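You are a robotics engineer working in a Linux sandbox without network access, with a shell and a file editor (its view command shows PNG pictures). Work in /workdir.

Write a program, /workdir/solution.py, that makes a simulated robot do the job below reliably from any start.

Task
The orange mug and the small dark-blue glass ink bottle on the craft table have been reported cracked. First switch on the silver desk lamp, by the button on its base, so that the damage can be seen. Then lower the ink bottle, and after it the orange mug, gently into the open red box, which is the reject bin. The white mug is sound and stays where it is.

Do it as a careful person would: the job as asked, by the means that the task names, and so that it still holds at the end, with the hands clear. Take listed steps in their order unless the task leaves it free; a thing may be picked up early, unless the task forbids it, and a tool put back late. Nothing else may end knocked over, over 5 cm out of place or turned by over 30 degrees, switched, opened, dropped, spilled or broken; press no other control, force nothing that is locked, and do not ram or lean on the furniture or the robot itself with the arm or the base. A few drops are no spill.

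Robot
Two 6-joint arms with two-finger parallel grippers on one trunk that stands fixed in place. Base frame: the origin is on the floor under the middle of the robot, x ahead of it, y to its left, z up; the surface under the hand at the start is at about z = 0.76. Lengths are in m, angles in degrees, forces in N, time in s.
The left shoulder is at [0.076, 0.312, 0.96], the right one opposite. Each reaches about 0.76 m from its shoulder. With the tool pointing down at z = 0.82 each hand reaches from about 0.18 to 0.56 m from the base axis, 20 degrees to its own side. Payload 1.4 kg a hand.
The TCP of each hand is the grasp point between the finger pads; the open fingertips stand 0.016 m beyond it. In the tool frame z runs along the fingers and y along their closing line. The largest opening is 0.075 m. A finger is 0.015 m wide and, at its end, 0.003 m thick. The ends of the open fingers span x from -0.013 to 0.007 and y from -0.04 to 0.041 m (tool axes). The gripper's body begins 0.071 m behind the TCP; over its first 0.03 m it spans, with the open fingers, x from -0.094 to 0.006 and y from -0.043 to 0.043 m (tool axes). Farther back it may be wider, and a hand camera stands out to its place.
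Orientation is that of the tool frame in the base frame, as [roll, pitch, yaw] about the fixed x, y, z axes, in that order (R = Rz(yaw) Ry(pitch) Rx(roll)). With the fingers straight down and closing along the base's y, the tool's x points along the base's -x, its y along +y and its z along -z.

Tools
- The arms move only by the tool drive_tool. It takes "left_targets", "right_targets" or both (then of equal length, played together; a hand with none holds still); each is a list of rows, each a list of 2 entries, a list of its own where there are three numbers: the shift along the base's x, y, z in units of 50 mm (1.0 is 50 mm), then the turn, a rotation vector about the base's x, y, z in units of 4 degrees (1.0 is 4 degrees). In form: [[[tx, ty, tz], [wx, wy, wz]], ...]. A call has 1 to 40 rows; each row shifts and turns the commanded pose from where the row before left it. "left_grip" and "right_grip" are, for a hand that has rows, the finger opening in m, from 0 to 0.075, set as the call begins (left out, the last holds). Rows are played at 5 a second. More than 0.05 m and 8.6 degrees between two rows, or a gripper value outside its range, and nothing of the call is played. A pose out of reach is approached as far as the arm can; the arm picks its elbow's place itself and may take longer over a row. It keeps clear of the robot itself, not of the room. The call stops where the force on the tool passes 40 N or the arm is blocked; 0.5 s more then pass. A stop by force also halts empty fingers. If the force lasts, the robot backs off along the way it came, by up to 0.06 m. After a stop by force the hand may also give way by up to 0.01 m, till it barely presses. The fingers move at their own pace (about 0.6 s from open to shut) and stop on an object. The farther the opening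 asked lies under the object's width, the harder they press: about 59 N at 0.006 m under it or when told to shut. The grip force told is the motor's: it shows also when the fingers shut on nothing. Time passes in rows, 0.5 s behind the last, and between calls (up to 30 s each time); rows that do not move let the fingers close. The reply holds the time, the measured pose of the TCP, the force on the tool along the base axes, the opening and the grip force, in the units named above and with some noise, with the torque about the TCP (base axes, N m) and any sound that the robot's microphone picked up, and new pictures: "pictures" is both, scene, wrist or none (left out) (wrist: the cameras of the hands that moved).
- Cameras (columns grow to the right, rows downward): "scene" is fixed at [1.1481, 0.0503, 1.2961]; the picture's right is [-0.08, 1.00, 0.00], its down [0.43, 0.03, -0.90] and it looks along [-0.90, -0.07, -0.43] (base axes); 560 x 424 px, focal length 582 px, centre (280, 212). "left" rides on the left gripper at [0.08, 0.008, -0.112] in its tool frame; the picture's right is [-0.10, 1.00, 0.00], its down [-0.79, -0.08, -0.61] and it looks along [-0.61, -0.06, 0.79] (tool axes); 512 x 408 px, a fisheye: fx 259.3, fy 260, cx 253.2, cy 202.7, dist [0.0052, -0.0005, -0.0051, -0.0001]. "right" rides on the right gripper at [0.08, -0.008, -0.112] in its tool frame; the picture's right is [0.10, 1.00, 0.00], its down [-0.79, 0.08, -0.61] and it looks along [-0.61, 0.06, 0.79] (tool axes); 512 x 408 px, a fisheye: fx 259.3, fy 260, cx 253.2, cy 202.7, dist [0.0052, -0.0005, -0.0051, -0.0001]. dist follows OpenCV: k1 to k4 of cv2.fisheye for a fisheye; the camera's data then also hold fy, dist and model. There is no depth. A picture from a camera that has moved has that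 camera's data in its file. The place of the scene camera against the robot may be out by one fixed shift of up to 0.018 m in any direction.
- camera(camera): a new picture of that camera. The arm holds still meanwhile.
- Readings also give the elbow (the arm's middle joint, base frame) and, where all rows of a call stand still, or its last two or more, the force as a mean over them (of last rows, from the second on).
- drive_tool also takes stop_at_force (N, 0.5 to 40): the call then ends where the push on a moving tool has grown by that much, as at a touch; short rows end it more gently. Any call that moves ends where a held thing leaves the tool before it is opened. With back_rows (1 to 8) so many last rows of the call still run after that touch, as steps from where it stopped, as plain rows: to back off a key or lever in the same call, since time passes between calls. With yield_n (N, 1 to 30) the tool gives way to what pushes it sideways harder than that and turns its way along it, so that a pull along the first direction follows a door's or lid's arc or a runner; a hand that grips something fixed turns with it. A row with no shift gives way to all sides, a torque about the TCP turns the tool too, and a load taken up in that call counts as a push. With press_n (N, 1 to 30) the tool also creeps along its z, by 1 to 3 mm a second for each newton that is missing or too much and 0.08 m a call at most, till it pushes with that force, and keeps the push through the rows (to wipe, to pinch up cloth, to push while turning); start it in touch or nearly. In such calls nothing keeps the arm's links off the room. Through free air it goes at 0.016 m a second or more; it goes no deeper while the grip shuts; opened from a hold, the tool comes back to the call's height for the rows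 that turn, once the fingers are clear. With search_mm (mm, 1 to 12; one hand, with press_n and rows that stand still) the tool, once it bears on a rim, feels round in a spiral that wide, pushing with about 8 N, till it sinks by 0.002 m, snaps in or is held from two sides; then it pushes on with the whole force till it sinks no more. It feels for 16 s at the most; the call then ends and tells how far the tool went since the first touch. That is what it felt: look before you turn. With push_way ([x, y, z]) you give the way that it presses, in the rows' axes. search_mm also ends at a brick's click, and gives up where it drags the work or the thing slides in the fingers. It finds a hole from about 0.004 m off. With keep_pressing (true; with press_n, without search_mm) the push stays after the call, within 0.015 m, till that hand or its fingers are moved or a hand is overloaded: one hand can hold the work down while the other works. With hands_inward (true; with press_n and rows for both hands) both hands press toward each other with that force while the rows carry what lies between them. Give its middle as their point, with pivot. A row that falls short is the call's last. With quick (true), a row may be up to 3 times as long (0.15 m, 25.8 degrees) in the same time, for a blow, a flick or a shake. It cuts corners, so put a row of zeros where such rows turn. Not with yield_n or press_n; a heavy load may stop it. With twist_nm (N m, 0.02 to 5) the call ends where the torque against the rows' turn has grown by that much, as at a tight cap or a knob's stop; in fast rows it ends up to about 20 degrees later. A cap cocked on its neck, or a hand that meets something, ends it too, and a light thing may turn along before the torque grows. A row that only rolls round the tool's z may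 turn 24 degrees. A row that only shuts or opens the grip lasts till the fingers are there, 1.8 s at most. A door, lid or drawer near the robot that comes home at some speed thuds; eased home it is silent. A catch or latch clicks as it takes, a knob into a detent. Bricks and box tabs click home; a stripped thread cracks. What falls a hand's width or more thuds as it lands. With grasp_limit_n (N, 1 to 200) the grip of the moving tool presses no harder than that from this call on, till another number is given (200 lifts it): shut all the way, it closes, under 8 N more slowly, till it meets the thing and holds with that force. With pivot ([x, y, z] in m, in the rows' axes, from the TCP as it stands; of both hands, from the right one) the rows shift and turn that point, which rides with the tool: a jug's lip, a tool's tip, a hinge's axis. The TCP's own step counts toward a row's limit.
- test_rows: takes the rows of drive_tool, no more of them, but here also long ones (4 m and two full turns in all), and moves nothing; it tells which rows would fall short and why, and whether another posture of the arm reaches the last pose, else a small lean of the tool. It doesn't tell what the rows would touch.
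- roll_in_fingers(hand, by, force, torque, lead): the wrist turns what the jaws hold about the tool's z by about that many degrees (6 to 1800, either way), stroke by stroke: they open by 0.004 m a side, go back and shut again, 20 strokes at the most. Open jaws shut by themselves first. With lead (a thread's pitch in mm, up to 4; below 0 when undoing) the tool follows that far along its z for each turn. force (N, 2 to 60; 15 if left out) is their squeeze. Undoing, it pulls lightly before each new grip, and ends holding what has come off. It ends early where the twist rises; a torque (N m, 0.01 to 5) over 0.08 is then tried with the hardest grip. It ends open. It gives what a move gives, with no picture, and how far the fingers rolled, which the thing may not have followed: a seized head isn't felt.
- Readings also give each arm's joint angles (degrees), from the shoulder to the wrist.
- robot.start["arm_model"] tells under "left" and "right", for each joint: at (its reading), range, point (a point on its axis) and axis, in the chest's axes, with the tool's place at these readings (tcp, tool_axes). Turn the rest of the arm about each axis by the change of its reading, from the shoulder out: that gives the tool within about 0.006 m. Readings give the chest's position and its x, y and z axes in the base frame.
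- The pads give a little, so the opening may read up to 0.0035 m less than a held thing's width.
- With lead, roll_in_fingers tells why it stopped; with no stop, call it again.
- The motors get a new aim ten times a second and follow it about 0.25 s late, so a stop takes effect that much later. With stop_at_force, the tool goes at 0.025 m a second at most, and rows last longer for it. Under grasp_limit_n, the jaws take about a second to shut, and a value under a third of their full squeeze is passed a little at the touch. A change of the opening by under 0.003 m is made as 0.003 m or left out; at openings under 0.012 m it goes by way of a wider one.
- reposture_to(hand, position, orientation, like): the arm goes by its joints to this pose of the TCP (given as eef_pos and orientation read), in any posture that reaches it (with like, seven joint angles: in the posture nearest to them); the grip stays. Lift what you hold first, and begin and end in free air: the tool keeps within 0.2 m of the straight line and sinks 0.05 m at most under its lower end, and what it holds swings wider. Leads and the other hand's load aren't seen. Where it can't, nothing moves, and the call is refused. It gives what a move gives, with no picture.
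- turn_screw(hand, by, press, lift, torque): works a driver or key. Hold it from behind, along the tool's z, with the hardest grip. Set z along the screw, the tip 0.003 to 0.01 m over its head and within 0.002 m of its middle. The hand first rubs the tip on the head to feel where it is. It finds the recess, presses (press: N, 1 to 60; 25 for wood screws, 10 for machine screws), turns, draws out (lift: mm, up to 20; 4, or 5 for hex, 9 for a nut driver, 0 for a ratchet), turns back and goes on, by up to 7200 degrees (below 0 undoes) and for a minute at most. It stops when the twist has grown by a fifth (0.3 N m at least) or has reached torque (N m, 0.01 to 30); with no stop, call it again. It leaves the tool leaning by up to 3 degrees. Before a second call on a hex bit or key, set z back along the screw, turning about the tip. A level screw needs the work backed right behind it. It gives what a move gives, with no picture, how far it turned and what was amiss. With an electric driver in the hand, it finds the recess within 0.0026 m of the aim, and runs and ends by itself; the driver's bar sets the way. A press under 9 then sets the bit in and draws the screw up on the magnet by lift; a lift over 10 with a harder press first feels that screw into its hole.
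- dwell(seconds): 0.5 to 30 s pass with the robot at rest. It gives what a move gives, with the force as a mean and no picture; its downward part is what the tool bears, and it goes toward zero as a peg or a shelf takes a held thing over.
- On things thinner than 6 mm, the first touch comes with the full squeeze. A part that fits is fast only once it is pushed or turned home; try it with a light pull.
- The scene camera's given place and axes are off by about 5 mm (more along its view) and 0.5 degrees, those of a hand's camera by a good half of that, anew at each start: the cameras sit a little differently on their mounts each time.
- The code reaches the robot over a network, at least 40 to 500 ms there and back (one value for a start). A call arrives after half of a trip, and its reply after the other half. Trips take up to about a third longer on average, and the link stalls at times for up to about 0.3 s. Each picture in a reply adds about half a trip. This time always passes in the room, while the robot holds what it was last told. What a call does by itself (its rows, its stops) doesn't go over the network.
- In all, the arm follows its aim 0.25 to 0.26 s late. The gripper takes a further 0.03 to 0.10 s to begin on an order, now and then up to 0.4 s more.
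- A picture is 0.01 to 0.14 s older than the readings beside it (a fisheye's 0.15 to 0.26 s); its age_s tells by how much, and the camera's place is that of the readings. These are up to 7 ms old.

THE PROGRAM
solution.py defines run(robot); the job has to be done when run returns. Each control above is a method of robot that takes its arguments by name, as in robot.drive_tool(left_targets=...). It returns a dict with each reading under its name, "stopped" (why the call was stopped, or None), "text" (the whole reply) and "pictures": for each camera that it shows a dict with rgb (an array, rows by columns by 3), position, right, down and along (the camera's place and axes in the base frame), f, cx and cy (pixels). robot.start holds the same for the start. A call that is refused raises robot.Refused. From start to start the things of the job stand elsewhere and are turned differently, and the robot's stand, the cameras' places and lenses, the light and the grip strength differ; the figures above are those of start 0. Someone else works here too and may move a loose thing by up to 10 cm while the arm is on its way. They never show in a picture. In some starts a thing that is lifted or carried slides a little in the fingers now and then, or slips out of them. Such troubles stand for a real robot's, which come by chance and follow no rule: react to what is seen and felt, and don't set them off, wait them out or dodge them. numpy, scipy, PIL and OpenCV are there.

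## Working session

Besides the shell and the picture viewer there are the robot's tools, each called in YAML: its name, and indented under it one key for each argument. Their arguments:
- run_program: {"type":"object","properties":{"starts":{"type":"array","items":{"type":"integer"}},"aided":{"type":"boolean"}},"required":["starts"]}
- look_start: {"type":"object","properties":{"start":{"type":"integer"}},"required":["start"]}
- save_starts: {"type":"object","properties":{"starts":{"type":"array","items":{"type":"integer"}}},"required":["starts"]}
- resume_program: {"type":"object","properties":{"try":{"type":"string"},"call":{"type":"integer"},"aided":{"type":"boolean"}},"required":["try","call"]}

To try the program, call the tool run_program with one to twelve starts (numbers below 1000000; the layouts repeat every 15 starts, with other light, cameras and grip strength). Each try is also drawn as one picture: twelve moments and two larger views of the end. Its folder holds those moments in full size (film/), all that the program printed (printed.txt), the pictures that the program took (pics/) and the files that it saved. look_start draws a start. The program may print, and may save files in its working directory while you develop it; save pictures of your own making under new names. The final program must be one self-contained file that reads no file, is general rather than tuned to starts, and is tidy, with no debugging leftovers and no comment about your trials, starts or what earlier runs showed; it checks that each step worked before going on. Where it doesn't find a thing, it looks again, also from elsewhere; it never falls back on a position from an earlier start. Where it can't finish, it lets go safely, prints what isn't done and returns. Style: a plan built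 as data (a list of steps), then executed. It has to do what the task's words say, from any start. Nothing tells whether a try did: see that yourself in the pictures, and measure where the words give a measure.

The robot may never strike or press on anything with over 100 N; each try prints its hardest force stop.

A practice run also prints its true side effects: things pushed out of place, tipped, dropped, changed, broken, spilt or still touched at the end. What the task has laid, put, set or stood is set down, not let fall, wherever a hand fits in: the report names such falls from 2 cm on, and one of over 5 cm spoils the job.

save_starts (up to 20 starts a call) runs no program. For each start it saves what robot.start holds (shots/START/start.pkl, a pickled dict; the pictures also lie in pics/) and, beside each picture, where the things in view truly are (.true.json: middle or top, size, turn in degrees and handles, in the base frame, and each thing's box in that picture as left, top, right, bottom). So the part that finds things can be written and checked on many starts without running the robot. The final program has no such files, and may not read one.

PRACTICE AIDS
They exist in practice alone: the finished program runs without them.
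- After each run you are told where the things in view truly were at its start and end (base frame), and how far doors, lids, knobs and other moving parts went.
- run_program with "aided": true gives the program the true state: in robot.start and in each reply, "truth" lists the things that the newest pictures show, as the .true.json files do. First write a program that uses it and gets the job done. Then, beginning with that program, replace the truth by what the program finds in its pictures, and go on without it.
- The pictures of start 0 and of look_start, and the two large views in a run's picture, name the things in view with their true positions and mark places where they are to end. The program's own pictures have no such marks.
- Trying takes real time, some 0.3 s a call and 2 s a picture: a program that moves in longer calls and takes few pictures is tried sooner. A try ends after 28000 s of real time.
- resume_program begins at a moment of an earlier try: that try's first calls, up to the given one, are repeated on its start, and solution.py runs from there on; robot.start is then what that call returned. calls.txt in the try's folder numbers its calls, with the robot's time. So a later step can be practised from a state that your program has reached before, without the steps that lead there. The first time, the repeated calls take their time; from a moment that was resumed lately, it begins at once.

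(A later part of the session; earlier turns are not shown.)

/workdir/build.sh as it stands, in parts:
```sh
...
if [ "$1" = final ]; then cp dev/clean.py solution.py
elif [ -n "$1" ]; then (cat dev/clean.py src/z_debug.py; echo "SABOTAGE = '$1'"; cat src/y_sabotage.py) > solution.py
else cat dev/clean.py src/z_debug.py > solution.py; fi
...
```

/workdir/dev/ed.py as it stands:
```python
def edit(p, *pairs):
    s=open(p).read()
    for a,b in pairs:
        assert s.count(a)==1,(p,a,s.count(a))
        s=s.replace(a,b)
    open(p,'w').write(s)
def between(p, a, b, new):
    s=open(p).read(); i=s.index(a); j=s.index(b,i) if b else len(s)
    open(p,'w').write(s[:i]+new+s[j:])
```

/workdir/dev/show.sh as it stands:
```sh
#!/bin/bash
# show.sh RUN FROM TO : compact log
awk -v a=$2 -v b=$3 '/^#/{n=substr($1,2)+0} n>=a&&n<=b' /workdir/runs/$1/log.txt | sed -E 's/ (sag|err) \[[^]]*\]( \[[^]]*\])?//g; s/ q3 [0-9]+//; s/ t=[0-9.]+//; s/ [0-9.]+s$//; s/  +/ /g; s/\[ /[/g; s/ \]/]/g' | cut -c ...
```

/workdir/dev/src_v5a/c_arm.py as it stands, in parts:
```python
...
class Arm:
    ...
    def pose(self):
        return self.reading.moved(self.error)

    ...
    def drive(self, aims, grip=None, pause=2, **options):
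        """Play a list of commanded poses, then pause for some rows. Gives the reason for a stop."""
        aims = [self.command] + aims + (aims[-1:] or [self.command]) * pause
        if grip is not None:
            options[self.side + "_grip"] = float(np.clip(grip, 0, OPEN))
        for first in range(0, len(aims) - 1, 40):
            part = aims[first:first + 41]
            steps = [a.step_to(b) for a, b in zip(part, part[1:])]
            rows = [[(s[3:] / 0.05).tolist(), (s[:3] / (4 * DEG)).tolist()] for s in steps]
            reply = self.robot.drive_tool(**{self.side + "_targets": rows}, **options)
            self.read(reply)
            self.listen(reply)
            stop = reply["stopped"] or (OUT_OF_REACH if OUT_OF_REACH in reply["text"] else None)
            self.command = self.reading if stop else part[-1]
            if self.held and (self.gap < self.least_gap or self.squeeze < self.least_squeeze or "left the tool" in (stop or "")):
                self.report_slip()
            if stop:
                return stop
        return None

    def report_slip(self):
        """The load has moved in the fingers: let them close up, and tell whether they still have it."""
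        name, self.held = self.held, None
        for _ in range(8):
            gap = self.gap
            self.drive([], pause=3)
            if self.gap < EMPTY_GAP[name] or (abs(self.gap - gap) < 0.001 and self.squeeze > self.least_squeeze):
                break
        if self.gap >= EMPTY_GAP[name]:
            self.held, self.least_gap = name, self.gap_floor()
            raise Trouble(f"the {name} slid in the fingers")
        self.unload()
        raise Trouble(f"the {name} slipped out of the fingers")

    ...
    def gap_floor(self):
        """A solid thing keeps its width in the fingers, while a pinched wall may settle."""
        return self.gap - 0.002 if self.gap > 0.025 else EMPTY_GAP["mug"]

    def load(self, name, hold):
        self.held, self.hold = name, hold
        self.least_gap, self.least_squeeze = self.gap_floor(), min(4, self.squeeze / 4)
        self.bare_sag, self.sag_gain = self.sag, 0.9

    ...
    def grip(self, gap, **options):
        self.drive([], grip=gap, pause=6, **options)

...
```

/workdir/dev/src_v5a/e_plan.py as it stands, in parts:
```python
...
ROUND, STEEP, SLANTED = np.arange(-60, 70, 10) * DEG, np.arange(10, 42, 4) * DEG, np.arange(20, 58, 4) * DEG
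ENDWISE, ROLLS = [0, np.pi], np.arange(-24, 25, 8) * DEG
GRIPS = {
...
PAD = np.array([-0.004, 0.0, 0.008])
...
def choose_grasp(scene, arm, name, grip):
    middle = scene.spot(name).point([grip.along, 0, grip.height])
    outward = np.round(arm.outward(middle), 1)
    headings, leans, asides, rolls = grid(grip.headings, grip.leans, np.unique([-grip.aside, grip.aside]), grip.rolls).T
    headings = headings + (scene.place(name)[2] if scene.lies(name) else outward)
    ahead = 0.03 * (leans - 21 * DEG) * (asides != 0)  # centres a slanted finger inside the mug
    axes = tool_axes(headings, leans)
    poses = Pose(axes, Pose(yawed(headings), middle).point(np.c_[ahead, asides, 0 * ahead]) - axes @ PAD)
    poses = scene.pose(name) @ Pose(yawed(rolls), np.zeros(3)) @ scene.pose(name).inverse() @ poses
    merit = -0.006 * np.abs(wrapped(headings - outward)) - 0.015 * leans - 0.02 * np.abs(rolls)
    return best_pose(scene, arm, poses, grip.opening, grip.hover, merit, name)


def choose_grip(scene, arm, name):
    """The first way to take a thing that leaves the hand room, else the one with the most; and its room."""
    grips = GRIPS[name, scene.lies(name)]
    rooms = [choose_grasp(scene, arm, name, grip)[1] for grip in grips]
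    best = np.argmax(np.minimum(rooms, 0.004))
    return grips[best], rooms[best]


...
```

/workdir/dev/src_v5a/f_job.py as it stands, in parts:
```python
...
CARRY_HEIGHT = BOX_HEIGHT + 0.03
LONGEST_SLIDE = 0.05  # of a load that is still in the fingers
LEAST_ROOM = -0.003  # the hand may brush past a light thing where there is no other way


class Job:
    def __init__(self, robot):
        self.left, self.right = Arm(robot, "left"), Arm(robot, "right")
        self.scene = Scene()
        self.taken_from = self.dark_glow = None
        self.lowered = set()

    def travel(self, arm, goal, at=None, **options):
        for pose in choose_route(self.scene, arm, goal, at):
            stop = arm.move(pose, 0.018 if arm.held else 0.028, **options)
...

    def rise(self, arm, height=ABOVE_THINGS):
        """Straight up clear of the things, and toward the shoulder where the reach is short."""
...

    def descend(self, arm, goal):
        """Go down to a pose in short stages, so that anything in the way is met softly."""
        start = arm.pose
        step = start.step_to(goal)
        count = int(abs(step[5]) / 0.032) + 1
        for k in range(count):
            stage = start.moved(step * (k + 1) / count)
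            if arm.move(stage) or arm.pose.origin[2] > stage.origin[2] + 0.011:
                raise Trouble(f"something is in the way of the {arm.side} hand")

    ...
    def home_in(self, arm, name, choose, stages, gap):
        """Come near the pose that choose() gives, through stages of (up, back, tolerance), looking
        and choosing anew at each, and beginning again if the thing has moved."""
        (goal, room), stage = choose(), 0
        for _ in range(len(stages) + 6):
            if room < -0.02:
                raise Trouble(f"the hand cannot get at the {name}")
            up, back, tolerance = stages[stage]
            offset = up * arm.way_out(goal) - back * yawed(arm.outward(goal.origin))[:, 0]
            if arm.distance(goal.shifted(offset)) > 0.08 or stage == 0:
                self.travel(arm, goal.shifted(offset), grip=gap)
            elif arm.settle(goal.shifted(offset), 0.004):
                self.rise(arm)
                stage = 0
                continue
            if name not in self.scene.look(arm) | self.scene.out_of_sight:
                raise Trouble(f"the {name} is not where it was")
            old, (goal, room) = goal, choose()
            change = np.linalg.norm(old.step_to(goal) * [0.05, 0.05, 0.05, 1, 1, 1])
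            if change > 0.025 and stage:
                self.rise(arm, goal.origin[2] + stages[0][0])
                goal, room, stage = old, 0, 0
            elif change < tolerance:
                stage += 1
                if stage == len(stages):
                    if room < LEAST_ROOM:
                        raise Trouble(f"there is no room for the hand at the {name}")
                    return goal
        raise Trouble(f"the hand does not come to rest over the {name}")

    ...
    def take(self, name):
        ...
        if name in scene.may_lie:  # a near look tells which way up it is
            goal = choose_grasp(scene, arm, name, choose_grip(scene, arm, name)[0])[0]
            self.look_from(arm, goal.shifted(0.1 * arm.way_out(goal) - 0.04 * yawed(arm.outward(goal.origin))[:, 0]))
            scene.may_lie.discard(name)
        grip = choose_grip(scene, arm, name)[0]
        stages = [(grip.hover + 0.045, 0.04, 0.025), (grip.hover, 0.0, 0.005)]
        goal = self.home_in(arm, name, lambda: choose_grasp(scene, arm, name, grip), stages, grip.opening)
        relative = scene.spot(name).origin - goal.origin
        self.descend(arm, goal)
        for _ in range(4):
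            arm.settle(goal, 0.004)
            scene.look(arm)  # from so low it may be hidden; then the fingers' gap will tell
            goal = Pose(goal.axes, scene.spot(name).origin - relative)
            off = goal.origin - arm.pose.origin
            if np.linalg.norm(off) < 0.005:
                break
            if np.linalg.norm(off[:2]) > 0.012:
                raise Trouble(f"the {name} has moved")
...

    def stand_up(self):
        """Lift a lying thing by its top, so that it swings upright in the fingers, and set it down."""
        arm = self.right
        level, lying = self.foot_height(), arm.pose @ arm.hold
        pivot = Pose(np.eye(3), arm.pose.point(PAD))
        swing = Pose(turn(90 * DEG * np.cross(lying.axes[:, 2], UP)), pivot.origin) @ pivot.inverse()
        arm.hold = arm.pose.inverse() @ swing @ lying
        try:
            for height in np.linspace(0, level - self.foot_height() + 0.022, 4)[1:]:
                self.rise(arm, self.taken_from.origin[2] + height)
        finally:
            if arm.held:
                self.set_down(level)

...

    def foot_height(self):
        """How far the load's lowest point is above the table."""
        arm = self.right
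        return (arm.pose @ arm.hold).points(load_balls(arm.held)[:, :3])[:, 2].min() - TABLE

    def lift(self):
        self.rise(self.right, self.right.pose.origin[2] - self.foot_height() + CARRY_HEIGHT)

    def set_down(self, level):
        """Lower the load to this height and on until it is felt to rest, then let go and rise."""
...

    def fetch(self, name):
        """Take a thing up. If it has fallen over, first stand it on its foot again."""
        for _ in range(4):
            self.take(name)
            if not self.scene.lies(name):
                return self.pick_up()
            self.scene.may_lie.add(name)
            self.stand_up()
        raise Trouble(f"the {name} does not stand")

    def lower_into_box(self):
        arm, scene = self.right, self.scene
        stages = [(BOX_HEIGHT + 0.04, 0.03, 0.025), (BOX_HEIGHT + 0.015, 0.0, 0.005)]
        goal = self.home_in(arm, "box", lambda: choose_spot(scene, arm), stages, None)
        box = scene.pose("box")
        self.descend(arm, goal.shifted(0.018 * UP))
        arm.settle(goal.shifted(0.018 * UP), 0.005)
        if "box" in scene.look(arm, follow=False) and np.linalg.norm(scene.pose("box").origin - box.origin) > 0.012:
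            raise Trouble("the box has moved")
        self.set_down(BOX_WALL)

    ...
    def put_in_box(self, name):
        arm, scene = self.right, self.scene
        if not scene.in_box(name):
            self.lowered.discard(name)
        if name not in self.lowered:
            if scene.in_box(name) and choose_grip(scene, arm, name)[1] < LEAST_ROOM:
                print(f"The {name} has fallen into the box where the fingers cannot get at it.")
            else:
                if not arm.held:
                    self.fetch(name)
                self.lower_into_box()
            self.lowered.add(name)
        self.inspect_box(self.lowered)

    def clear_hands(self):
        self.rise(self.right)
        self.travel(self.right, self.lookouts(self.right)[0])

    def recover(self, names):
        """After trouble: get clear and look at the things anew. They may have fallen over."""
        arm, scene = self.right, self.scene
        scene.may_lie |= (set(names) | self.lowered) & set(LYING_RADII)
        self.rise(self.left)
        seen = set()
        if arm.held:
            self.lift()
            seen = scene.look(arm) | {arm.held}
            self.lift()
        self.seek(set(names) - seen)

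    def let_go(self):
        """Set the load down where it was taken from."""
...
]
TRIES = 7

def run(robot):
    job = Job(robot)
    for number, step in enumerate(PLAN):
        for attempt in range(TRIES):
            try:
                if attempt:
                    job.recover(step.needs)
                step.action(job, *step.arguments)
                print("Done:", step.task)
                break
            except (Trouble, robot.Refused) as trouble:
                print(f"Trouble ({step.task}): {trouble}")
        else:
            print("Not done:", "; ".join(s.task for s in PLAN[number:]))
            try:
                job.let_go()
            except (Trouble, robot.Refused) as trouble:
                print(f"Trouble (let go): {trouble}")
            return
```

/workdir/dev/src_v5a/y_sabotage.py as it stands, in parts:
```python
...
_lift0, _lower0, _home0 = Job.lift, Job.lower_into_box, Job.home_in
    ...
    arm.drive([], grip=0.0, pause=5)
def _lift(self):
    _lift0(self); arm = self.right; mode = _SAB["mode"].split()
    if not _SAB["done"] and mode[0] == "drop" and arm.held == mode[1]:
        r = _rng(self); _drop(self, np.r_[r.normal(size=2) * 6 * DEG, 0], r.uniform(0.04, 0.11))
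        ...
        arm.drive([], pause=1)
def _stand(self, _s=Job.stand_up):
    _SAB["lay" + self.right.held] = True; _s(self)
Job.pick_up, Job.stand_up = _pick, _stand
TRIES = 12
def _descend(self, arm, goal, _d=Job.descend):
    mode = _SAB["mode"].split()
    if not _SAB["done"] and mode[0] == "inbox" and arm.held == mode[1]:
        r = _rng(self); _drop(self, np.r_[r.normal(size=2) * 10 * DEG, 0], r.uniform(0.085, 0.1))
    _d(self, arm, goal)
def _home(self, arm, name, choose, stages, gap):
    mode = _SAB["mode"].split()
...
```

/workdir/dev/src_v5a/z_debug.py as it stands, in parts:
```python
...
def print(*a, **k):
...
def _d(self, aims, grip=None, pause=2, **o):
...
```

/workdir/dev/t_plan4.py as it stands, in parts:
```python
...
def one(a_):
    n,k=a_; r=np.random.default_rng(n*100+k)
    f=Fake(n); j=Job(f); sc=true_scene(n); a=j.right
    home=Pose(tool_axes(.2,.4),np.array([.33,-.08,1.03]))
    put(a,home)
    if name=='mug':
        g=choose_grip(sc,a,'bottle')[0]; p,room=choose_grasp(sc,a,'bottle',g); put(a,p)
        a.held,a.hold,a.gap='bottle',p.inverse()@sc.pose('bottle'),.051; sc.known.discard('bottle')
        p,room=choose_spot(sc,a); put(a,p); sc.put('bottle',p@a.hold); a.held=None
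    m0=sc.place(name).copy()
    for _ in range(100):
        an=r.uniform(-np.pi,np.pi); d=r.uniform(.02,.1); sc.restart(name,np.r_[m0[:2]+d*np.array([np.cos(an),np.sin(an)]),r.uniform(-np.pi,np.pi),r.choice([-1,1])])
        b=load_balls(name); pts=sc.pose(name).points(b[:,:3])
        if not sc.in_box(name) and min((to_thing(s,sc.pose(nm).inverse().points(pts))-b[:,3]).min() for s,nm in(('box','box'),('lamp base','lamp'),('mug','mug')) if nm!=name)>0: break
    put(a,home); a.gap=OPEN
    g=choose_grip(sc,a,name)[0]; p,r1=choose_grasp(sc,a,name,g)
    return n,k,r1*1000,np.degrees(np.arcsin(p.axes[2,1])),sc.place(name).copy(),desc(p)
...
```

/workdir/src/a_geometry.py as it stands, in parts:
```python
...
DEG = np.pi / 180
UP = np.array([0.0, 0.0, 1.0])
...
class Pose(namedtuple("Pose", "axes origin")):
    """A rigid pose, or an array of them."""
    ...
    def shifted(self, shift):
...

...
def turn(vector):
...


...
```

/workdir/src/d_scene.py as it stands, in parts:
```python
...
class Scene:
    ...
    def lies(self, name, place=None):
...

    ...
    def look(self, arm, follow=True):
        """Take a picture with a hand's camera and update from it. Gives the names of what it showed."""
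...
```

```bash
cd /workdir && python3 - <<'E'
import sys; sys.path.insert(0,'dev')
from ed import *
edit('src/c_arm.py',
('''            if self.held and (self.gap < self.least_gap or self.squeeze < self.least_squeeze or "left the tool" in (stop or "")):
                self.report_slip()''',
'''            slack = self.gap < self.least_gap or self.squeeze < self.least_squeeze
            if self.held and (slack or "left the tool" in (stop or "")):
                self.report_slip()'''),
('self.gap_floor(), min(4, self.squeeze / 4)','self.gap_floor(), 4 if self.squeeze > 10 else 0'),
('self.squeeze > self.least_squeeze)','self.squeeze >= self.least_squeeze)'))
edit('src/e_plan.py',
('np.arange(-24, 25, 8) * DEG','np.arange(-30, 31, 6) * DEG'),
('- 0.02 * np.abs(rolls)','- 0.06 * np.abs(rolls)'))
edit('src/f_job.py',
('''LEAST_ROOM = -0.003  # the hand may brush past a light thing where there is no other way
''','''FIRM = 20  # newtons
'''),
('''        self.lowered = set()

''','''        self.lowered = set()
        self.least_room = -0.003  # the hand may brush past a thing where there is no other way

'''),
('''    def descend(self, arm, goal):
        """Go down to a pose in short stages, so that anything in the way is met softly."""''',
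'''    def descend(self, arm, goal, stride=0.032):
        """Go down to a pose in short strides, so that anything in the way is met softly."""'''),
('int(abs(step[5]) / 0.032) + 1','int(abs(step[5]) / stride) + 1'),
('''                    if room < LEAST_ROOM:
''','''                    if room < self.least_room:
                        self.least_room -= 0.003
'''),
('''        self.descend(arm, goal)
        for _ in range(4):''','''        self.descend(arm, goal, np.clip(2 * (grip.opening - grip.gaps[1]), 0.014, 0.032))
        for _ in range(4):'''),
('choose_grip(scene, arm, name)[1] < LEAST_ROOM','choose_grip(scene, arm, name)[1] < self.least_room'),
('''                    self.fetch(name)
''','''                    self.take(name)
                    self.pick_up()
'''),
('''    def lift(self):
        self.rise(self.right, self.right.pose.origin[2] - self.foot_height() + CARRY_HEIGHT)
''','''    def lift(self, height=CARRY_HEIGHT):
        self.rise(self.right, self.right.pose.origin[2] - self.foot_height() + height)
'''),
('''    def recover(self, names):
        """After trouble: get clear and look at the things anew. They may have fallen over."""
        arm, scene = self.right, self.scene
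''','''    def recover(self, names, anew):
        """After trouble: get clear and look at the things again. They may have fallen over."""
        arm, scene = self.right, self.scene
        if anew:
            self.let_go()
'''),
('job.recover(step.needs)','job.recover(step.needs, anew=attempt % 4 == 0)'),
('TRIES = 7','TRIES = 12'),
('''            try:
                job.let_go()
            except (Trouble, robot.Refused) as trouble:
                print(f"Trouble (let go): {trouble}")
            return''','''            for action in (job.let_go, job.clear_hands):
                try:
                    action()
                except (Trouble, robot.Refused) as trouble:
                    print(f"Trouble (giving up): {trouble}")
            return'''),
('''        self.rise(self.right)
        self.travel(self.right, self.lookouts''','''        self.rise(self.left)
        self.rise(self.right)
        self.travel(self.right, self.lookouts'''))
between('src/f_job.py','    def stand_up','    def foot_height','''    def swing_upright(self):
        """Lift a lying thing by its top, so that it swings upright in the light grip; then hold it fast."""
        arm = self.right
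        way = np.sign(np.cross((arm.pose @ arm.hold).axes[:, 2], UP) @ arm.pose.axes[:, 1])
        arm.hold = Pose(turn([0, way * 90 * DEG, 0]), PAD) @ arm.hold.shifted(-PAD)
        for height in np.linspace(self.foot_height(), 0.025, 4)[1:]:
            self.lift(height)
        arm.drive([], pause=15)
        arm.grip(0.0, grasp_limit_n=FIRM)

    def pick_up(self):
        """Lift the load in stages and feel how it sits. If it slides off its seat, put it back."""
        arm = self.right
        try:
            if self.scene.lies(arm.held):
                self.swing_upright()
            for height in (0.02, 0.04, 0.06):
                self.rise(arm, self.taken_from.origin[2] + height)
            self.lift()
        except Trouble:
            if arm.held:
                self.set_down(LONGEST_SLIDE)
            raise
        self.scene.look(arm)

''')
between('src/f_job.py','    def fetch','    def lower_into_box','')
edit('src/y_sabotage.py',
('def _lift(self):\n    _lift0(self);','def _lift(self, height=CARRY_HEIGHT):\n    _lift0(self, height);'),
('''def _stand(self, _s=Job.stand_up):''','''def _stand(self, _s=Job.swing_upright):'''),
('Job.pick_up, Job.stand_up = _pick, _stand','Job.pick_up, Job.swing_upright = _pick, _stand'),
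('def _descend(self, arm, goal, _d=Job.descend):','def _descend(self, arm, goal, stride=0.032, _d=Job.descend):'),
('    _d(self, arm, goal)\n','    _d(self, arm, goal, stride)\n'),
('TRIES = 12\n',''))
E
./build.sh; cd dev; sed -i 's/r.choice(\[-1,1\])/r.choice([-3,3])/' t_plan4.py; OMP_NUM_THREADS=1 python3 t_plan4.py mug -v;  OMP_NUM_THREADS=1 python3 t_plan4.py bottle -v; cd ..; ./build.sh "fell mug"
```

```text
1523 solution.py
120 ok 111 >3 71 [-2.  0.  4.] roll [ 6. 12. 12. 18.]
0 1 -4 0 [ 638.   64. -128.    3.] [0.616 0.036 0.797] h52 l44
3 4 -4 24 [573.  38. -42.  -3.] [0.586 0.023 0.799] h-42 l33
4 3 -3 -18 [577.  37. 100.   3.] [0.574 0.055 0.795] h100 l58
7 6 -3 0 [536.  23.   5.  -3.] [0.555 0.025 0.798] h5 l34
9 6 -3 0 [531.  10.  75.   3.] [0.536 0.029 0.799] h75 l32
10 0 -3 18 [557.  89. -10.  -3.] [0.575 0.085 0.796] h-10 l54
12 0 -3 -0 [530.  42.  66.   3.] [0.537 0.06  0.799] h66 l32
12 5 -3 -18 [496.  59.  96.   3.] [0.492 0.079 0.8  ] h96 l27
14 7 -4 -30 [575.  27. 138.   3.] [0.557 0.039 0.8  ] h138 l33
120 ok 120 >3 115 [ 4. 11. 20.] roll [ 0.  0.  0. 13.]
1604 solution.py
```

run_program:
  starts: [302,306,307,309]
  aided: true

```text
start 302: the program ran to its end; ended at 777 s after 342 calls; force stops 0; side effects: gift mug is still touched; picture: runs/031_start302/film.png
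truly, at the start (base frame, m): desk lamp switch middle [0.353, 0.127, 0.782], slid to -0.0 (shut 0.0, open 0.002); blue ink bottle middle [0.32, -0.04, 0.794], turned -90.0 degrees; open gift box middle [0.314, -0.239, 0.8], turned -53.0 degrees; gift mug middle [0.459, -0.02, 0.805], turned 0.0 degrees; lid middle [0.32, -0.04, 0.823], turned -90.0 degrees; marker pen middle [0.54, -0.14, 0.769], turned -82.0 degrees; transfer mug middle [0.399, -0.44, 0.805], turned 0.0 degrees; desk lamp middle [0.4, 0.199, 0.988], turned 180.0 degrees; glue stick middle [0.56, -0.02, 0.808], turned -90.0 degrees; roll of washi tape middle [0.55, -0.28, 0.767], turned -90.0 degrees; pencil middle [0.585, -0.14, 0.764], turned -95.0 degrees; roll of washi tape middle [0.58, -0.33, 0.767], turned -90.0 degrees; roll of washi tape middle [0.55, -0.38, 0.767], turned -90.0 degrees; pulp coaster middle [0.57, 0.5, 0.761], turned -90.0 degrees
truly, at the end (base frame, m): desk lamp switch middle [0.353, 0.127, 0.782], slid to -0.0 (shut 0.0, open 0.002); blue ink bottle middle [0.283, -0.203, 0.789], turned -58.0 degrees; open gift box middle [0.314, -0.239, 0.8], turned -53.0 degrees; gift mug middle [0.272, -0.183, 1.055], turned 77.0 degrees; lid middle [0.307, -0.186, 0.789], turned -58.0 degrees; desk lamp middle [0.4, 0.199, 0.988], turned 180.0 degrees; transfer mug middle [0.399, -0.44, 0.805], turned 0.0 degrees; pulp coaster middle [0.57, 0.5, 0.761], turned -90.0 degrees; invitation box middle [0.6, 0.32, 0.766], turned -91.0 degrees; marker pen middle [0.54, -0.14, 0.769], turned -82.0 degrees; roll of washi tape middle [0.55, -0.28, 0.767], turned -90.0 degrees; glue stick middle [0.56, -0.02, 0.808], turned -90.0 degrees
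truly, parts that move: desk lamp switch slides from 0 (shut) to 2 (open) mm: -0 at the start, -0 to 1.6 on the way, -0 at the end
Trouble (lower the ink bottle into the red box): the bottle slipped out of the fingers
Trouble (lower the ink bottle into the red box): not seen in the box: the bottle
Trouble (lower the orange mug into the red box): the mug slipped out of the fingers
Trouble (lower the orange mug into the red box): the fingers did not close on the mug
Trouble (lower the orange mug into the red box): cannot find the mug
Trouble (lower the orange mug into the red box): cannot find the mug
Trouble (lower the orange mug into the red box): cannot find the mug
Trouble (lower the orange mug into the red box): cannot find the mug
Trouble (lower the orange mug into the red box): cannot find the mug
Trouble (lower the orange mug into the red box): cannot find the mug
Trouble (lower the orange mug into the red box): cannot find the mug
Trouble (lower the orange mug into the red box): cannot find the mug
Trouble (lower the orange mug into the red box): cannot find the mug
Trouble (lower the orange mug into the red box): cannot find the mug
Not done: lower the orange mug into the red box; take the right hand clear

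start 306: the program ran to its end; ended at 466 s after 256 calls; force stops 0; side effects: ink bottle broken; spilled 72 ml or g; ink bottle/cap was pushed out of place; ink bottle was dropped, not set down; something was spilt; blue ink bottle was let fall 6076 cm into its place; picture: runs/031_start306/film.png
truly, at the start (base frame, m): desk lamp switch middle [0.453, 0.127, 0.782], slid to -0.0 (shut 0.0, open 0.002); blue ink bottle middle [0.42, -0.04, 0.794], turned -90.0 degrees; open gift box middle [0.482, -0.229, 0.8], turned 112.0 degrees; gift mug middle [0.559, -0.02, 0.805], turned 0.0 degrees; lid middle [0.42, -0.04, 0.823], turned -90.0 degrees; desk lamp middle [0.5, 0.199, 0.988], turned 180.0 degrees; transfer mug middle [0.499, -0.44, 0.805], turned 0.0 degrees
truly, at the end (base frame, m): desk lamp switch middle [0.453, 0.127, 0.782], slid to -0.0 (shut 0.0, open 0.002); blue ink bottle middle [6.141, -686.692, -59.974], turned -99.0 degrees; open gift box middle [0.482, -0.229, 0.8], turned 112.0 degrees; gift mug middle [0.559, -0.02, 0.805], turned 0.0 degrees; desk lamp middle [0.5, 0.199, 0.988], turned 180.0 degrees; transfer mug middle [0.499, -0.44, 0.805], turned 0.0 degrees
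truly, parts that move: desk lamp switch slides from 0 (shut) to 2 (open) mm: -0 at the start, -0 to 1.2 on the way, -0 at the end
Trouble (lower the ink bottle into the red box): the bottle slipped out of the fingers
Trouble (lower the ink bottle into the red box): cannot find the bottle
Trouble (lower the ink bottle into the red box): cannot find the bottle
Trouble (lower the ink bottle into the red box): cannot find the bottle
Trouble (lower the ink bottle into the red box): cannot find the bottle
Trouble (lower the ink bottle into the red box): cannot find the bottle
Trouble (lower the ink bottle into the red box): cannot find the bottle
Trouble (lower the ink bottle into the red box): cannot find the bottle
Trouble (lower the ink bottle into the red box): cannot find the bottle
Trouble (lower the ink bottle into the red box): cannot find the bottle
Trouble (lower the ink bottle into the red box): cannot find the bottle
Trouble (lower the ink bottle into the red box): cannot find the bottle
Not done: lower the ink bottle into the red box; lower the orange mug into the red box; take the right hand clear

start 307: the program ran to its end; ended at 209 s after 121 calls; force stops 0; side effects: none; picture: runs/031_start307/film.png
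truly, at the start (base frame, m): desk lamp switch middle [0.503, 0.177, 0.782], slid to -0.0 (shut 0.0, open 0.002); blue ink bottle middle [0.47, 0.01, 0.794], turned -90.0 degrees; open gift box middle [0.466, -0.188, 0.8], turned -125.0 degrees; gift mug middle [0.609, 0.03, 0.805], turned 0.0 degrees; lid middle [0.47, 0.01, 0.823], turned -90.0 degrees; desk lamp middle [0.55, 0.249, 0.988], turned 180.0 degrees
truly, at the end (base frame, m): desk lamp switch middle [0.503, 0.177, 0.782], slid to -0.0 (shut 0.0, open 0.002); blue ink bottle middle [0.412, -0.238, 0.798], turned -74.0 degrees; open gift box middle [0.444, -0.216, 0.8], turned -129.0 degrees; gift mug middle [0.446, -0.184, 0.809], turned 172.0 degrees; lid middle [0.412, -0.238, 0.827], turned -74.0 degrees; desk lamp middle [0.55, 0.249, 0.988], turned 180.0 degrees; transfer mug middle [0.549, -0.39, 0.805], turned 0.0 degrees
truly, parts that move: desk lamp switch slides from 0 (shut) to 2 (open) mm: -0 at the start, -0 to 0.9 on the way, -0 at the end
Trouble (lower the orange mug into the red box): the mug slipped out of the fingers

start 309: the program ran to its end; ended at 236 s after 138 calls; force stops 0; side effects: none; picture: runs/031_start309/film.png
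truly, at the start (base frame, m): desk lamp switch middle [0.403, 0.177, 0.782], slid to -0.0 (shut 0.0, open 0.002); blue ink bottle middle [0.37, 0.01, 0.794], turned -90.0 degrees; open gift box middle [0.423, -0.184, 0.8], turned -21.0 degrees; gift mug middle [0.509, 0.03, 0.805], turned 0.0 degrees; lid middle [0.37, 0.01, 0.823], turned -90.0 degrees; desk lamp middle [0.45, 0.249, 0.988], turned 180.0 degrees; transfer mug middle [0.449, -0.39, 0.805], turned 0.0 degrees; marker pen middle [0.59, -0.09, 0.769], turned -82.0 degrees; glue stick middle [0.61, 0.03, 0.808], turned -90.0 degrees
truly, at the end (base frame, m): desk lamp switch middle [0.403, 0.177, 0.782], slid to -0.0 (shut 0.0, open 0.002); blue ink bottle middle [0.459, -0.216, 0.798], turned -156.0 degrees; open gift box middle [0.423, -0.184, 0.8], turned -21.0 degrees; gift mug middle [0.419, -0.167, 0.809], turned 24.0 degrees; desk lamp middle [0.45, 0.249, 0.988], turned 180.0 degrees; lid middle [0.459, -0.216, 0.827], turned -156.0 degrees; transfer mug middle [0.449, -0.39, 0.805], turned 0.0 degrees; invitation box middle [0.65, 0.37, 0.766], turned -91.0 degrees; pulp coaster middle [0.62, 0.55, 0.761], turned -90.0 degrees
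truly, parts that move: desk lamp switch slides from 0 (shut) to 2 (open) mm: -0 at the start, -0 to 1.2 on the way, -0 at the end
Trouble (lower the orange mug into the red box): the mug slipped out of the fingers
Trouble (lower the orange mug into the red box): the mug slipped out of the fingers
```

```bash
cd /workdir && grep -B8 -A8 -m1 "bottle slipped" runs/031_start306/log.txt | sed -E 's/ (sag|err) \[[^]]*\]( \[[^]]*\])?//g; s/ q3 [0-9]+//; s/  +/ /g' | cut -c1-200; echo; dev/show.sh 031_start302 28 112 170 | grep -v "^ plan\|descend\|travel<home"
```

```text
#28 t=44.3 r move<descend<_descend at [ 0.419 -0.052 0.792] off [-2.2 -0.8 -0.8] 0.4deg gap 0.075 sq 0.0 F [-0.5, -0.6, 2.4] 
#29 LOOK r bottle(6,-8,0) box(4,-9,0) 0.2s
#30 t=48.4 r grip<_g<take at [ 0.421 -0.055 0.791] gap 0.0514 sq 16.9 F [-1.1, -1.8, 2.2] 
#31 t=50.3 r move<rise<_rise at [ 0.416 -0.057 0.804] off [-4.8 -2.8 -7.2] 1.1deg gap 0.0514 sq 16.2 F [0.6, -0.7, -3.7] foot 12.2 
#32 t=52.3 r move<rise<_rise at [ 0.418 -0.057 0.832] off [1.8 0.1 1.2] 0.1deg gap 0.0514 sq 16.3 F [-0.7, -0.8, -3.0] foot 40.6 
#33 t=54.0 r move<rise<_rise at [ 0.418 -0.058 0.85 ] off [ 0.4 -0.5 -1.4] 0.0deg gap 0.0514 sq 16.5 F [0.0, 0.5, -2.2] foot 58.0 
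#35 t=58.4 r report_slip<drive<_d at [ 0.419 -0.056 0.899] gap 0.0 sq 12.9 F [3.0, 2.3, 0.9] 
#35 t=58.4 r move<rise<_rise at [ 0.419 -0.056 0.899] off [ 0.7 1.7 -2.9] 0.8deg gap 0.0 sq 12.9 F [3.0, 2.3, 0.9] ?
Trouble (lower the ink bottle into the red box): the bottle slipped out of the fingers
#36 t=61.8 r move<travel<look_from at [ 0.23 -0.192 1.05 ] off [ 0.2 -2.1 -0.4] 0.4deg gap 0.0748 sq 0.0 F [1.0, 0.6, -1.1] 
#37 LOOK r box(6,-8,0) mug(7,-7,4) TRULYMOVED bottle [ 5721. -686652.] -9deg 0.2s
#38 t=64.9 r move<travel<look_from at [ 0.33 -0.082 1.027] off [-0.4 -2. -2.8] 0.5deg gap 0.0748 sq 0.0 F [-2.5, -2.1, -1.9] 
#39 LOOK r box(6,-8,0) mug(7,-7,4) 0.1s
#40 t=68.4 r move<travel<look_from at [ 0.437 -0.246 0.979] off [-0.1 -1.2 -1.5] 0.4deg gap 0.0748 sq 0.0 F [-3.8, -0.3, -2.0] 
#41 LOOK r box(6,-8,0) mug(7,-7,0) 0.2s
#42 t=72.2 r move<travel<look_from at [ 0.456 -0.241 0.981] off [-0.4 0.8 1.1] 0.5deg gap 0.0748 sq 0.1 F [-1.9, -0.3, 0.6] 
#43 LOOK r box(6,-7,0) mug(7,-7,0) 0.3s

#30 LOOK r bottle(4,-1,0) box(0,-2,-1)
#31 r grip<_g<take at [0.317 -0.045 0.79] gap 0.05 sq 15.6 F [-1.6, -1.2, 2.3] 
#32 r move<rise<_rise at [0.315 -0.047 0.808] off [-1.6 -2.7 -2.] 0.9deg gap 0.05 sq 16.2 F [-2.0, -3.5, -2.9] foot 17.5 
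#33 r move<rise<_rise at [0.315 -0.048 0.829] off [-0.7 -1. -0.8] 0.1deg gap 0.05 sq 15.6 F [-2.0, -2.1, -4.3] foot 38.6 
#34 r move<rise<_rise at [0.316 -0.047 0.851] off [1.2 1.7 1.] 0.4deg gap 0.05 sq 16.0 F [3.7, 2.3, -2.9] foot 60.6 
#35 r move<rise<_rise at [0.316 -0.048 0.9] off [0.6 -1.7 -0.8] 0.3deg gap 0.05 sq 16.3 F [0.6, 1.7, -4.3] foot 109.1 
#36 LOOK r HELD bottle [2. -2. 0.] tilt 1/1.0 in tool [0. -0. 31.] box(0,-2,-1)
#38 r report_slip<drive<_d at [0.269 -0.238 0.914] gap 0.014 sq 0.0 F [-1.2, -0.7, -0.7] 
Trouble (lower the ink bottle into the red box): the bottle slipped out of the fingers
#39 r move<travel<look_from at [0.231 -0.189 1.05] off [0.9 1. 0.1] 0.3deg gap 0.0747 sq 0.1 F [-1.0, -2.5, -3.9] 
#40 LOOK r box(2,-2,-1) TRULYMOVED bottle [-15. -157.] -58deg
#41 r move<travel<look_from at [0.331 -0.079 1.031] off [1.5 0.9 0.6] 0.2deg gap 0.0747 sq 0.0 F [-0.3, -1.5, -0.1] 
#42 LOOK r box(2,-2,-1) mug(4,-2,0)
#43 r move<travel<look_from at [0.261 -0.254 0.98] off [-4.1 -2.1 -0.4] 0.1deg gap 0.0747 sq 0.1 F [2.2, 0.2, 2.1] 
#44 LOOK r box(4,-2,-1)
#45 r move<travel<look_from at [0.285 -0.247 0.98] off [-0.3 1.1 0.1] 0.5deg gap 0.0747 sq 0.0 F [-1.7, -0.3, -1.2] 
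#46 LOOK r bottle(6,-3,-0)TILT91.0LIES[310. -203. -53.] box(4,-2,-0) mug(4,-0,-0)
#47 r move<travel<look_from at [0.285 -0.233 0.896] off [-2. 1.4 -0.9] 0.7deg gap 0.0747 sq 0.0 F [0.0, -0.8, 1.1] 
#48 LOOK r bottle(8,-5,-0)TILT91.0LIES[312. -205. -53.] box(3,-1,-0)
#50 LOOK r bottle(8,-5,-0)TILT91.0LIES[312. -205. -53.] box(3,-0,-1)
#51 r move<settle<home_in at [0.328 -0.226 0.848] off [1.1 -0.6 1.2] 0.1deg gap 0.0447 sq 0.1 F [-3.2, -1.0, -0.3] 
#52 LOOK r bottle(8,-6,-0)TILT91.0LIES[312. -206. -53.] box(3,0,-0)
#56 LOOK r bottle(8,-6,-0)TILT91.0LIES[312. -206. -53.] box(3,0,-0)
#57 r grip<_g<take at [0.327 -0.228 0.794] gap 0.0312 sq 6.5 F [-1.2, -1.7, 1.0] 
#58 r move<rise<_rise at [0.326 -0.228 0.815] off [-1. -0.2 -0.8] 0.2deg gap 0.0312 sq 7.0 F [0.1, -0.5, -4.4] foot -19.0 
#59 r move<rise<_rise at [0.325 -0.228 0.837] off [-0.4 0.1 -0.3] 0.2deg gap 0.0312 sq 6.4 F [-1.0, -1.4, -3.7] foot 3.3 
#60 r move<rise<_rise at [0.326 -0.228 0.86] off [0.2 -0.1 1.3] 0.1deg gap 0.0312 sq 6.1 F [-0.7, -0.7, -4.3] foot 26.3 
#61 r swing_upright<_stand<pick_up at [0.326 -0.228 0.861] gap 0.0312 sq 6.1 F [0.8, -0.5, -2.9] foot 26.6 
#62 r grip<_g<swing_upright at [0.326 -0.228 0.861] gap 0.031 sq 18.9 F [0.5, -0.2, -2.3] foot 26.6 
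#63 r move<rise<_rise at [0.326 -0.228 0.945] off [0.2 0.4 0.8] 0.1deg gap 0.031 sq 19.1 F [0.2, -0.5, -4.4] foot 110.8 
#64 LOOK r box(3,0,-1) mug(4,0,0)
#66 LOOK r box(3,0,-0)
#67 r move<settle<home_in at [0.326 -0.183 0.931] off [2.5 -0.2 -1.7] 0.3deg gap 0.031 sq 19.2 F [-2.7, -1.1, -2.0] foot 97.1 
#68 LOOK r box(2,0,-0)
#72 LOOK r box(2,0,-0)
#73 r move<set_down<lower_into_box at [0.321 -0.183 0.838] off [-0.5 0. -0.1] 0.1deg gap 0.031 sq 19.6 F [0.2, 0.1, 1.2] foot 3.8 
#74 r push<set_down<lower_into_box at [0.315 -0.186 0.832] gap 0.031 sq 19.6 F [-0.2, -0.1, 0.4] foot -2.6 
#75 r push<set_down<lower_into_box at [0.31 -0.188 0.826] gap 0.031 sq 19.7 F [-0.5, 0.3, 0.9] foot -9.3 
#76 r push<set_down<lower_into_box at [0.306 -0.19 0.82] gap 0.031 sq 19.4 F [0.4, -0.9, 0.3] foot -14.7 
#77 r push<set_down<lower_into_box at [0.304 -0.19 0.817] gap 0.031 sq 19.6 F [0.9, -0.4, 3.4] foot -18.1 
#78 r push<set_down<lower_into_box at [0.304 -0.19 0.817] gap 0.031 sq 19.5 F [1.6, 0.2, 4.7] foot -18.6 
#79 r push<set_down<lower_into_box at [0.304 -0.19 0.817] gap 0.031 sq 19.3 F [-1.4, -0.5, 0.4] foot -18.3 
 TRUE before release box [314. -239. 760.] tilt 0.0 mug [440. -20. 760.] tilt 0.0 bottle [275. -210. 765.] tilt 68.0
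#81 r grip<_g<set_down at [0.304 -0.19 0.817] gap 0.043 sq 0.0 F [-1.3, -1.1, 1.4] 
 TRUE after box [314. -239. 760.] tilt 0.0 mug [440. -20. 760.] tilt 0.0 bottle [283. -203. 755.] tilt 91.0
#83 r move<rise<_rise at [0.305 -0.19 0.909] off [0.2 0.6 -0.8] 0.1deg gap 0.043 sq 0.0 F [0.4, -0.6, -2.2] 
#84 r move<travel<look_from at [0.267 -0.251 0.981] off [-0.6 -0.7 1.4] 0.4deg gap 0.075 sq 0.1 F [-0.3, -0.1, -2.4] 
#85 LOOK r box(3,0,-0) TRULYMOVED bottle [-10. -1.] -68deg
#86 r move<travel<look_from at [0.289 -0.245 0.98] off [1.1 0.3 -0.2] 0.5deg gap 0.075 sq 0.0 F [-1.8, -0.5, -1.6] 
#87 LOOK r box(4,-0,-0) mug(4,2,0)
#88 r move<travel<look_from at [0.288 -0.246 0.979] off [-0.3 0.6 -0.6] 0.3deg gap 0.075 sq 0.1 F [-1.7, 0.0, -1.4] 
#89 LOOK r box(4,-0,-0) mug(3,1,0)
#90 r move<travel<look_from at [0.22 -0.262 0.98] off [-0.5 0.2 0.4] 0.5deg gap 0.075 sq 0.1 F [1.3, 1.1, 1.4] 
#91 LOOK r box(3,-0,-0)
Trouble (lower the ink bottle into the red box): not seen in the box: the bottle
#92 r move<travel<look_from at [0.231 -0.189 1.049] off [1.3 1. -1.4] 0.3deg gap 0.075 sq 0.0 F [-1.8, -1.9, -2.4] 
#93 LOOK r box(4,-0,0) mug(3,1,0)
#94 r move<travel<look_from at [0.33 -0.079 1.029] off [0.1 0.9 -1.2] 0.3deg gap 0.075 sq 0.1 F [-2.1, -2.4, -3.0] 
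#95 LOOK r box(4,-1,-0) mug(3,1,0)
#96 r move<travel<look_from at [0.267 -0.251 0.981] off [-1.5 -0.3 1.4] 0.2deg gap 0.075 sq 0.1 F [2.6, 0.9, 0.3] 
#97 LOOK r bottle(12,3,-0)TILT91.0LIES[295. -200. 36.] box(5,-1,-0)
#98 r move<travel<look_from at [0.271 -0.252 0.979] off [0.9 -0.7 -1.2] 0.3deg gap 0.075 sq 0.0 F [-3.7, -0.2, -1.9] 
#99 LOOK r bottle(12,3,0)TILT91.0LIES[295. -200. 36.] box(5,-1,-0)
Done: lower the ink bottle into the red box
#101 LOOK r mug(2,2,0)
#102 r move<settle<home_in at [0.452 -0.047 0.881] off [-0.2 -0.9 0.6] 0.3deg gap 0.0382 sq 0.0 F [-5.0, -2.8, -0.7] 
#103 LOOK r mug(3,1,0)
#106 LOOK r mug(3,1,0)
#107 r grip<_g<take at [0.452 -0.048 0.834] gap 0.0065 sq 53.2 F [-0.5, 0.2, 2.1] 
#108 r move<rise<_rise at [0.446 -0.052 0.842] off [-6.9 -4.2 -12.6] 2.5deg gap 0.0065 sq 53.0 F [-0.7, -0.5, -5.2] foot 5.7 
#109 r move<rise<_rise at [0.446 -0.052 0.852] off [0.1 -0.1 -2.4] 0.3deg gap 0.0065 sq 52.8 F [0.2, 0.8, -3.9] foot 15.7 
#110 r move<rise<_rise at [0.444 -0.053 0.874] off [-1.7 -1. -0.9] 0.0deg gap 0.0065 sq 53.0 F [-0.1, 0.7, -5.7] foot 37.2 
#111 r move<rise<_rise at [0.444 -0.053 0.895] off [0.4 -0.3 0.5] 0.1deg gap 0.0065 sq 53.0 F [-1.6, 0.2, -4.8] foot 58.7 
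#112 r move<rise<_rise at [0.443 -0.054 0.946] off [-0.9 -0.6 -0.7] 0.1deg gap 0.0065 sq 52.5 F [-0.2, -0.7, -4.4] foot 109.3 
```

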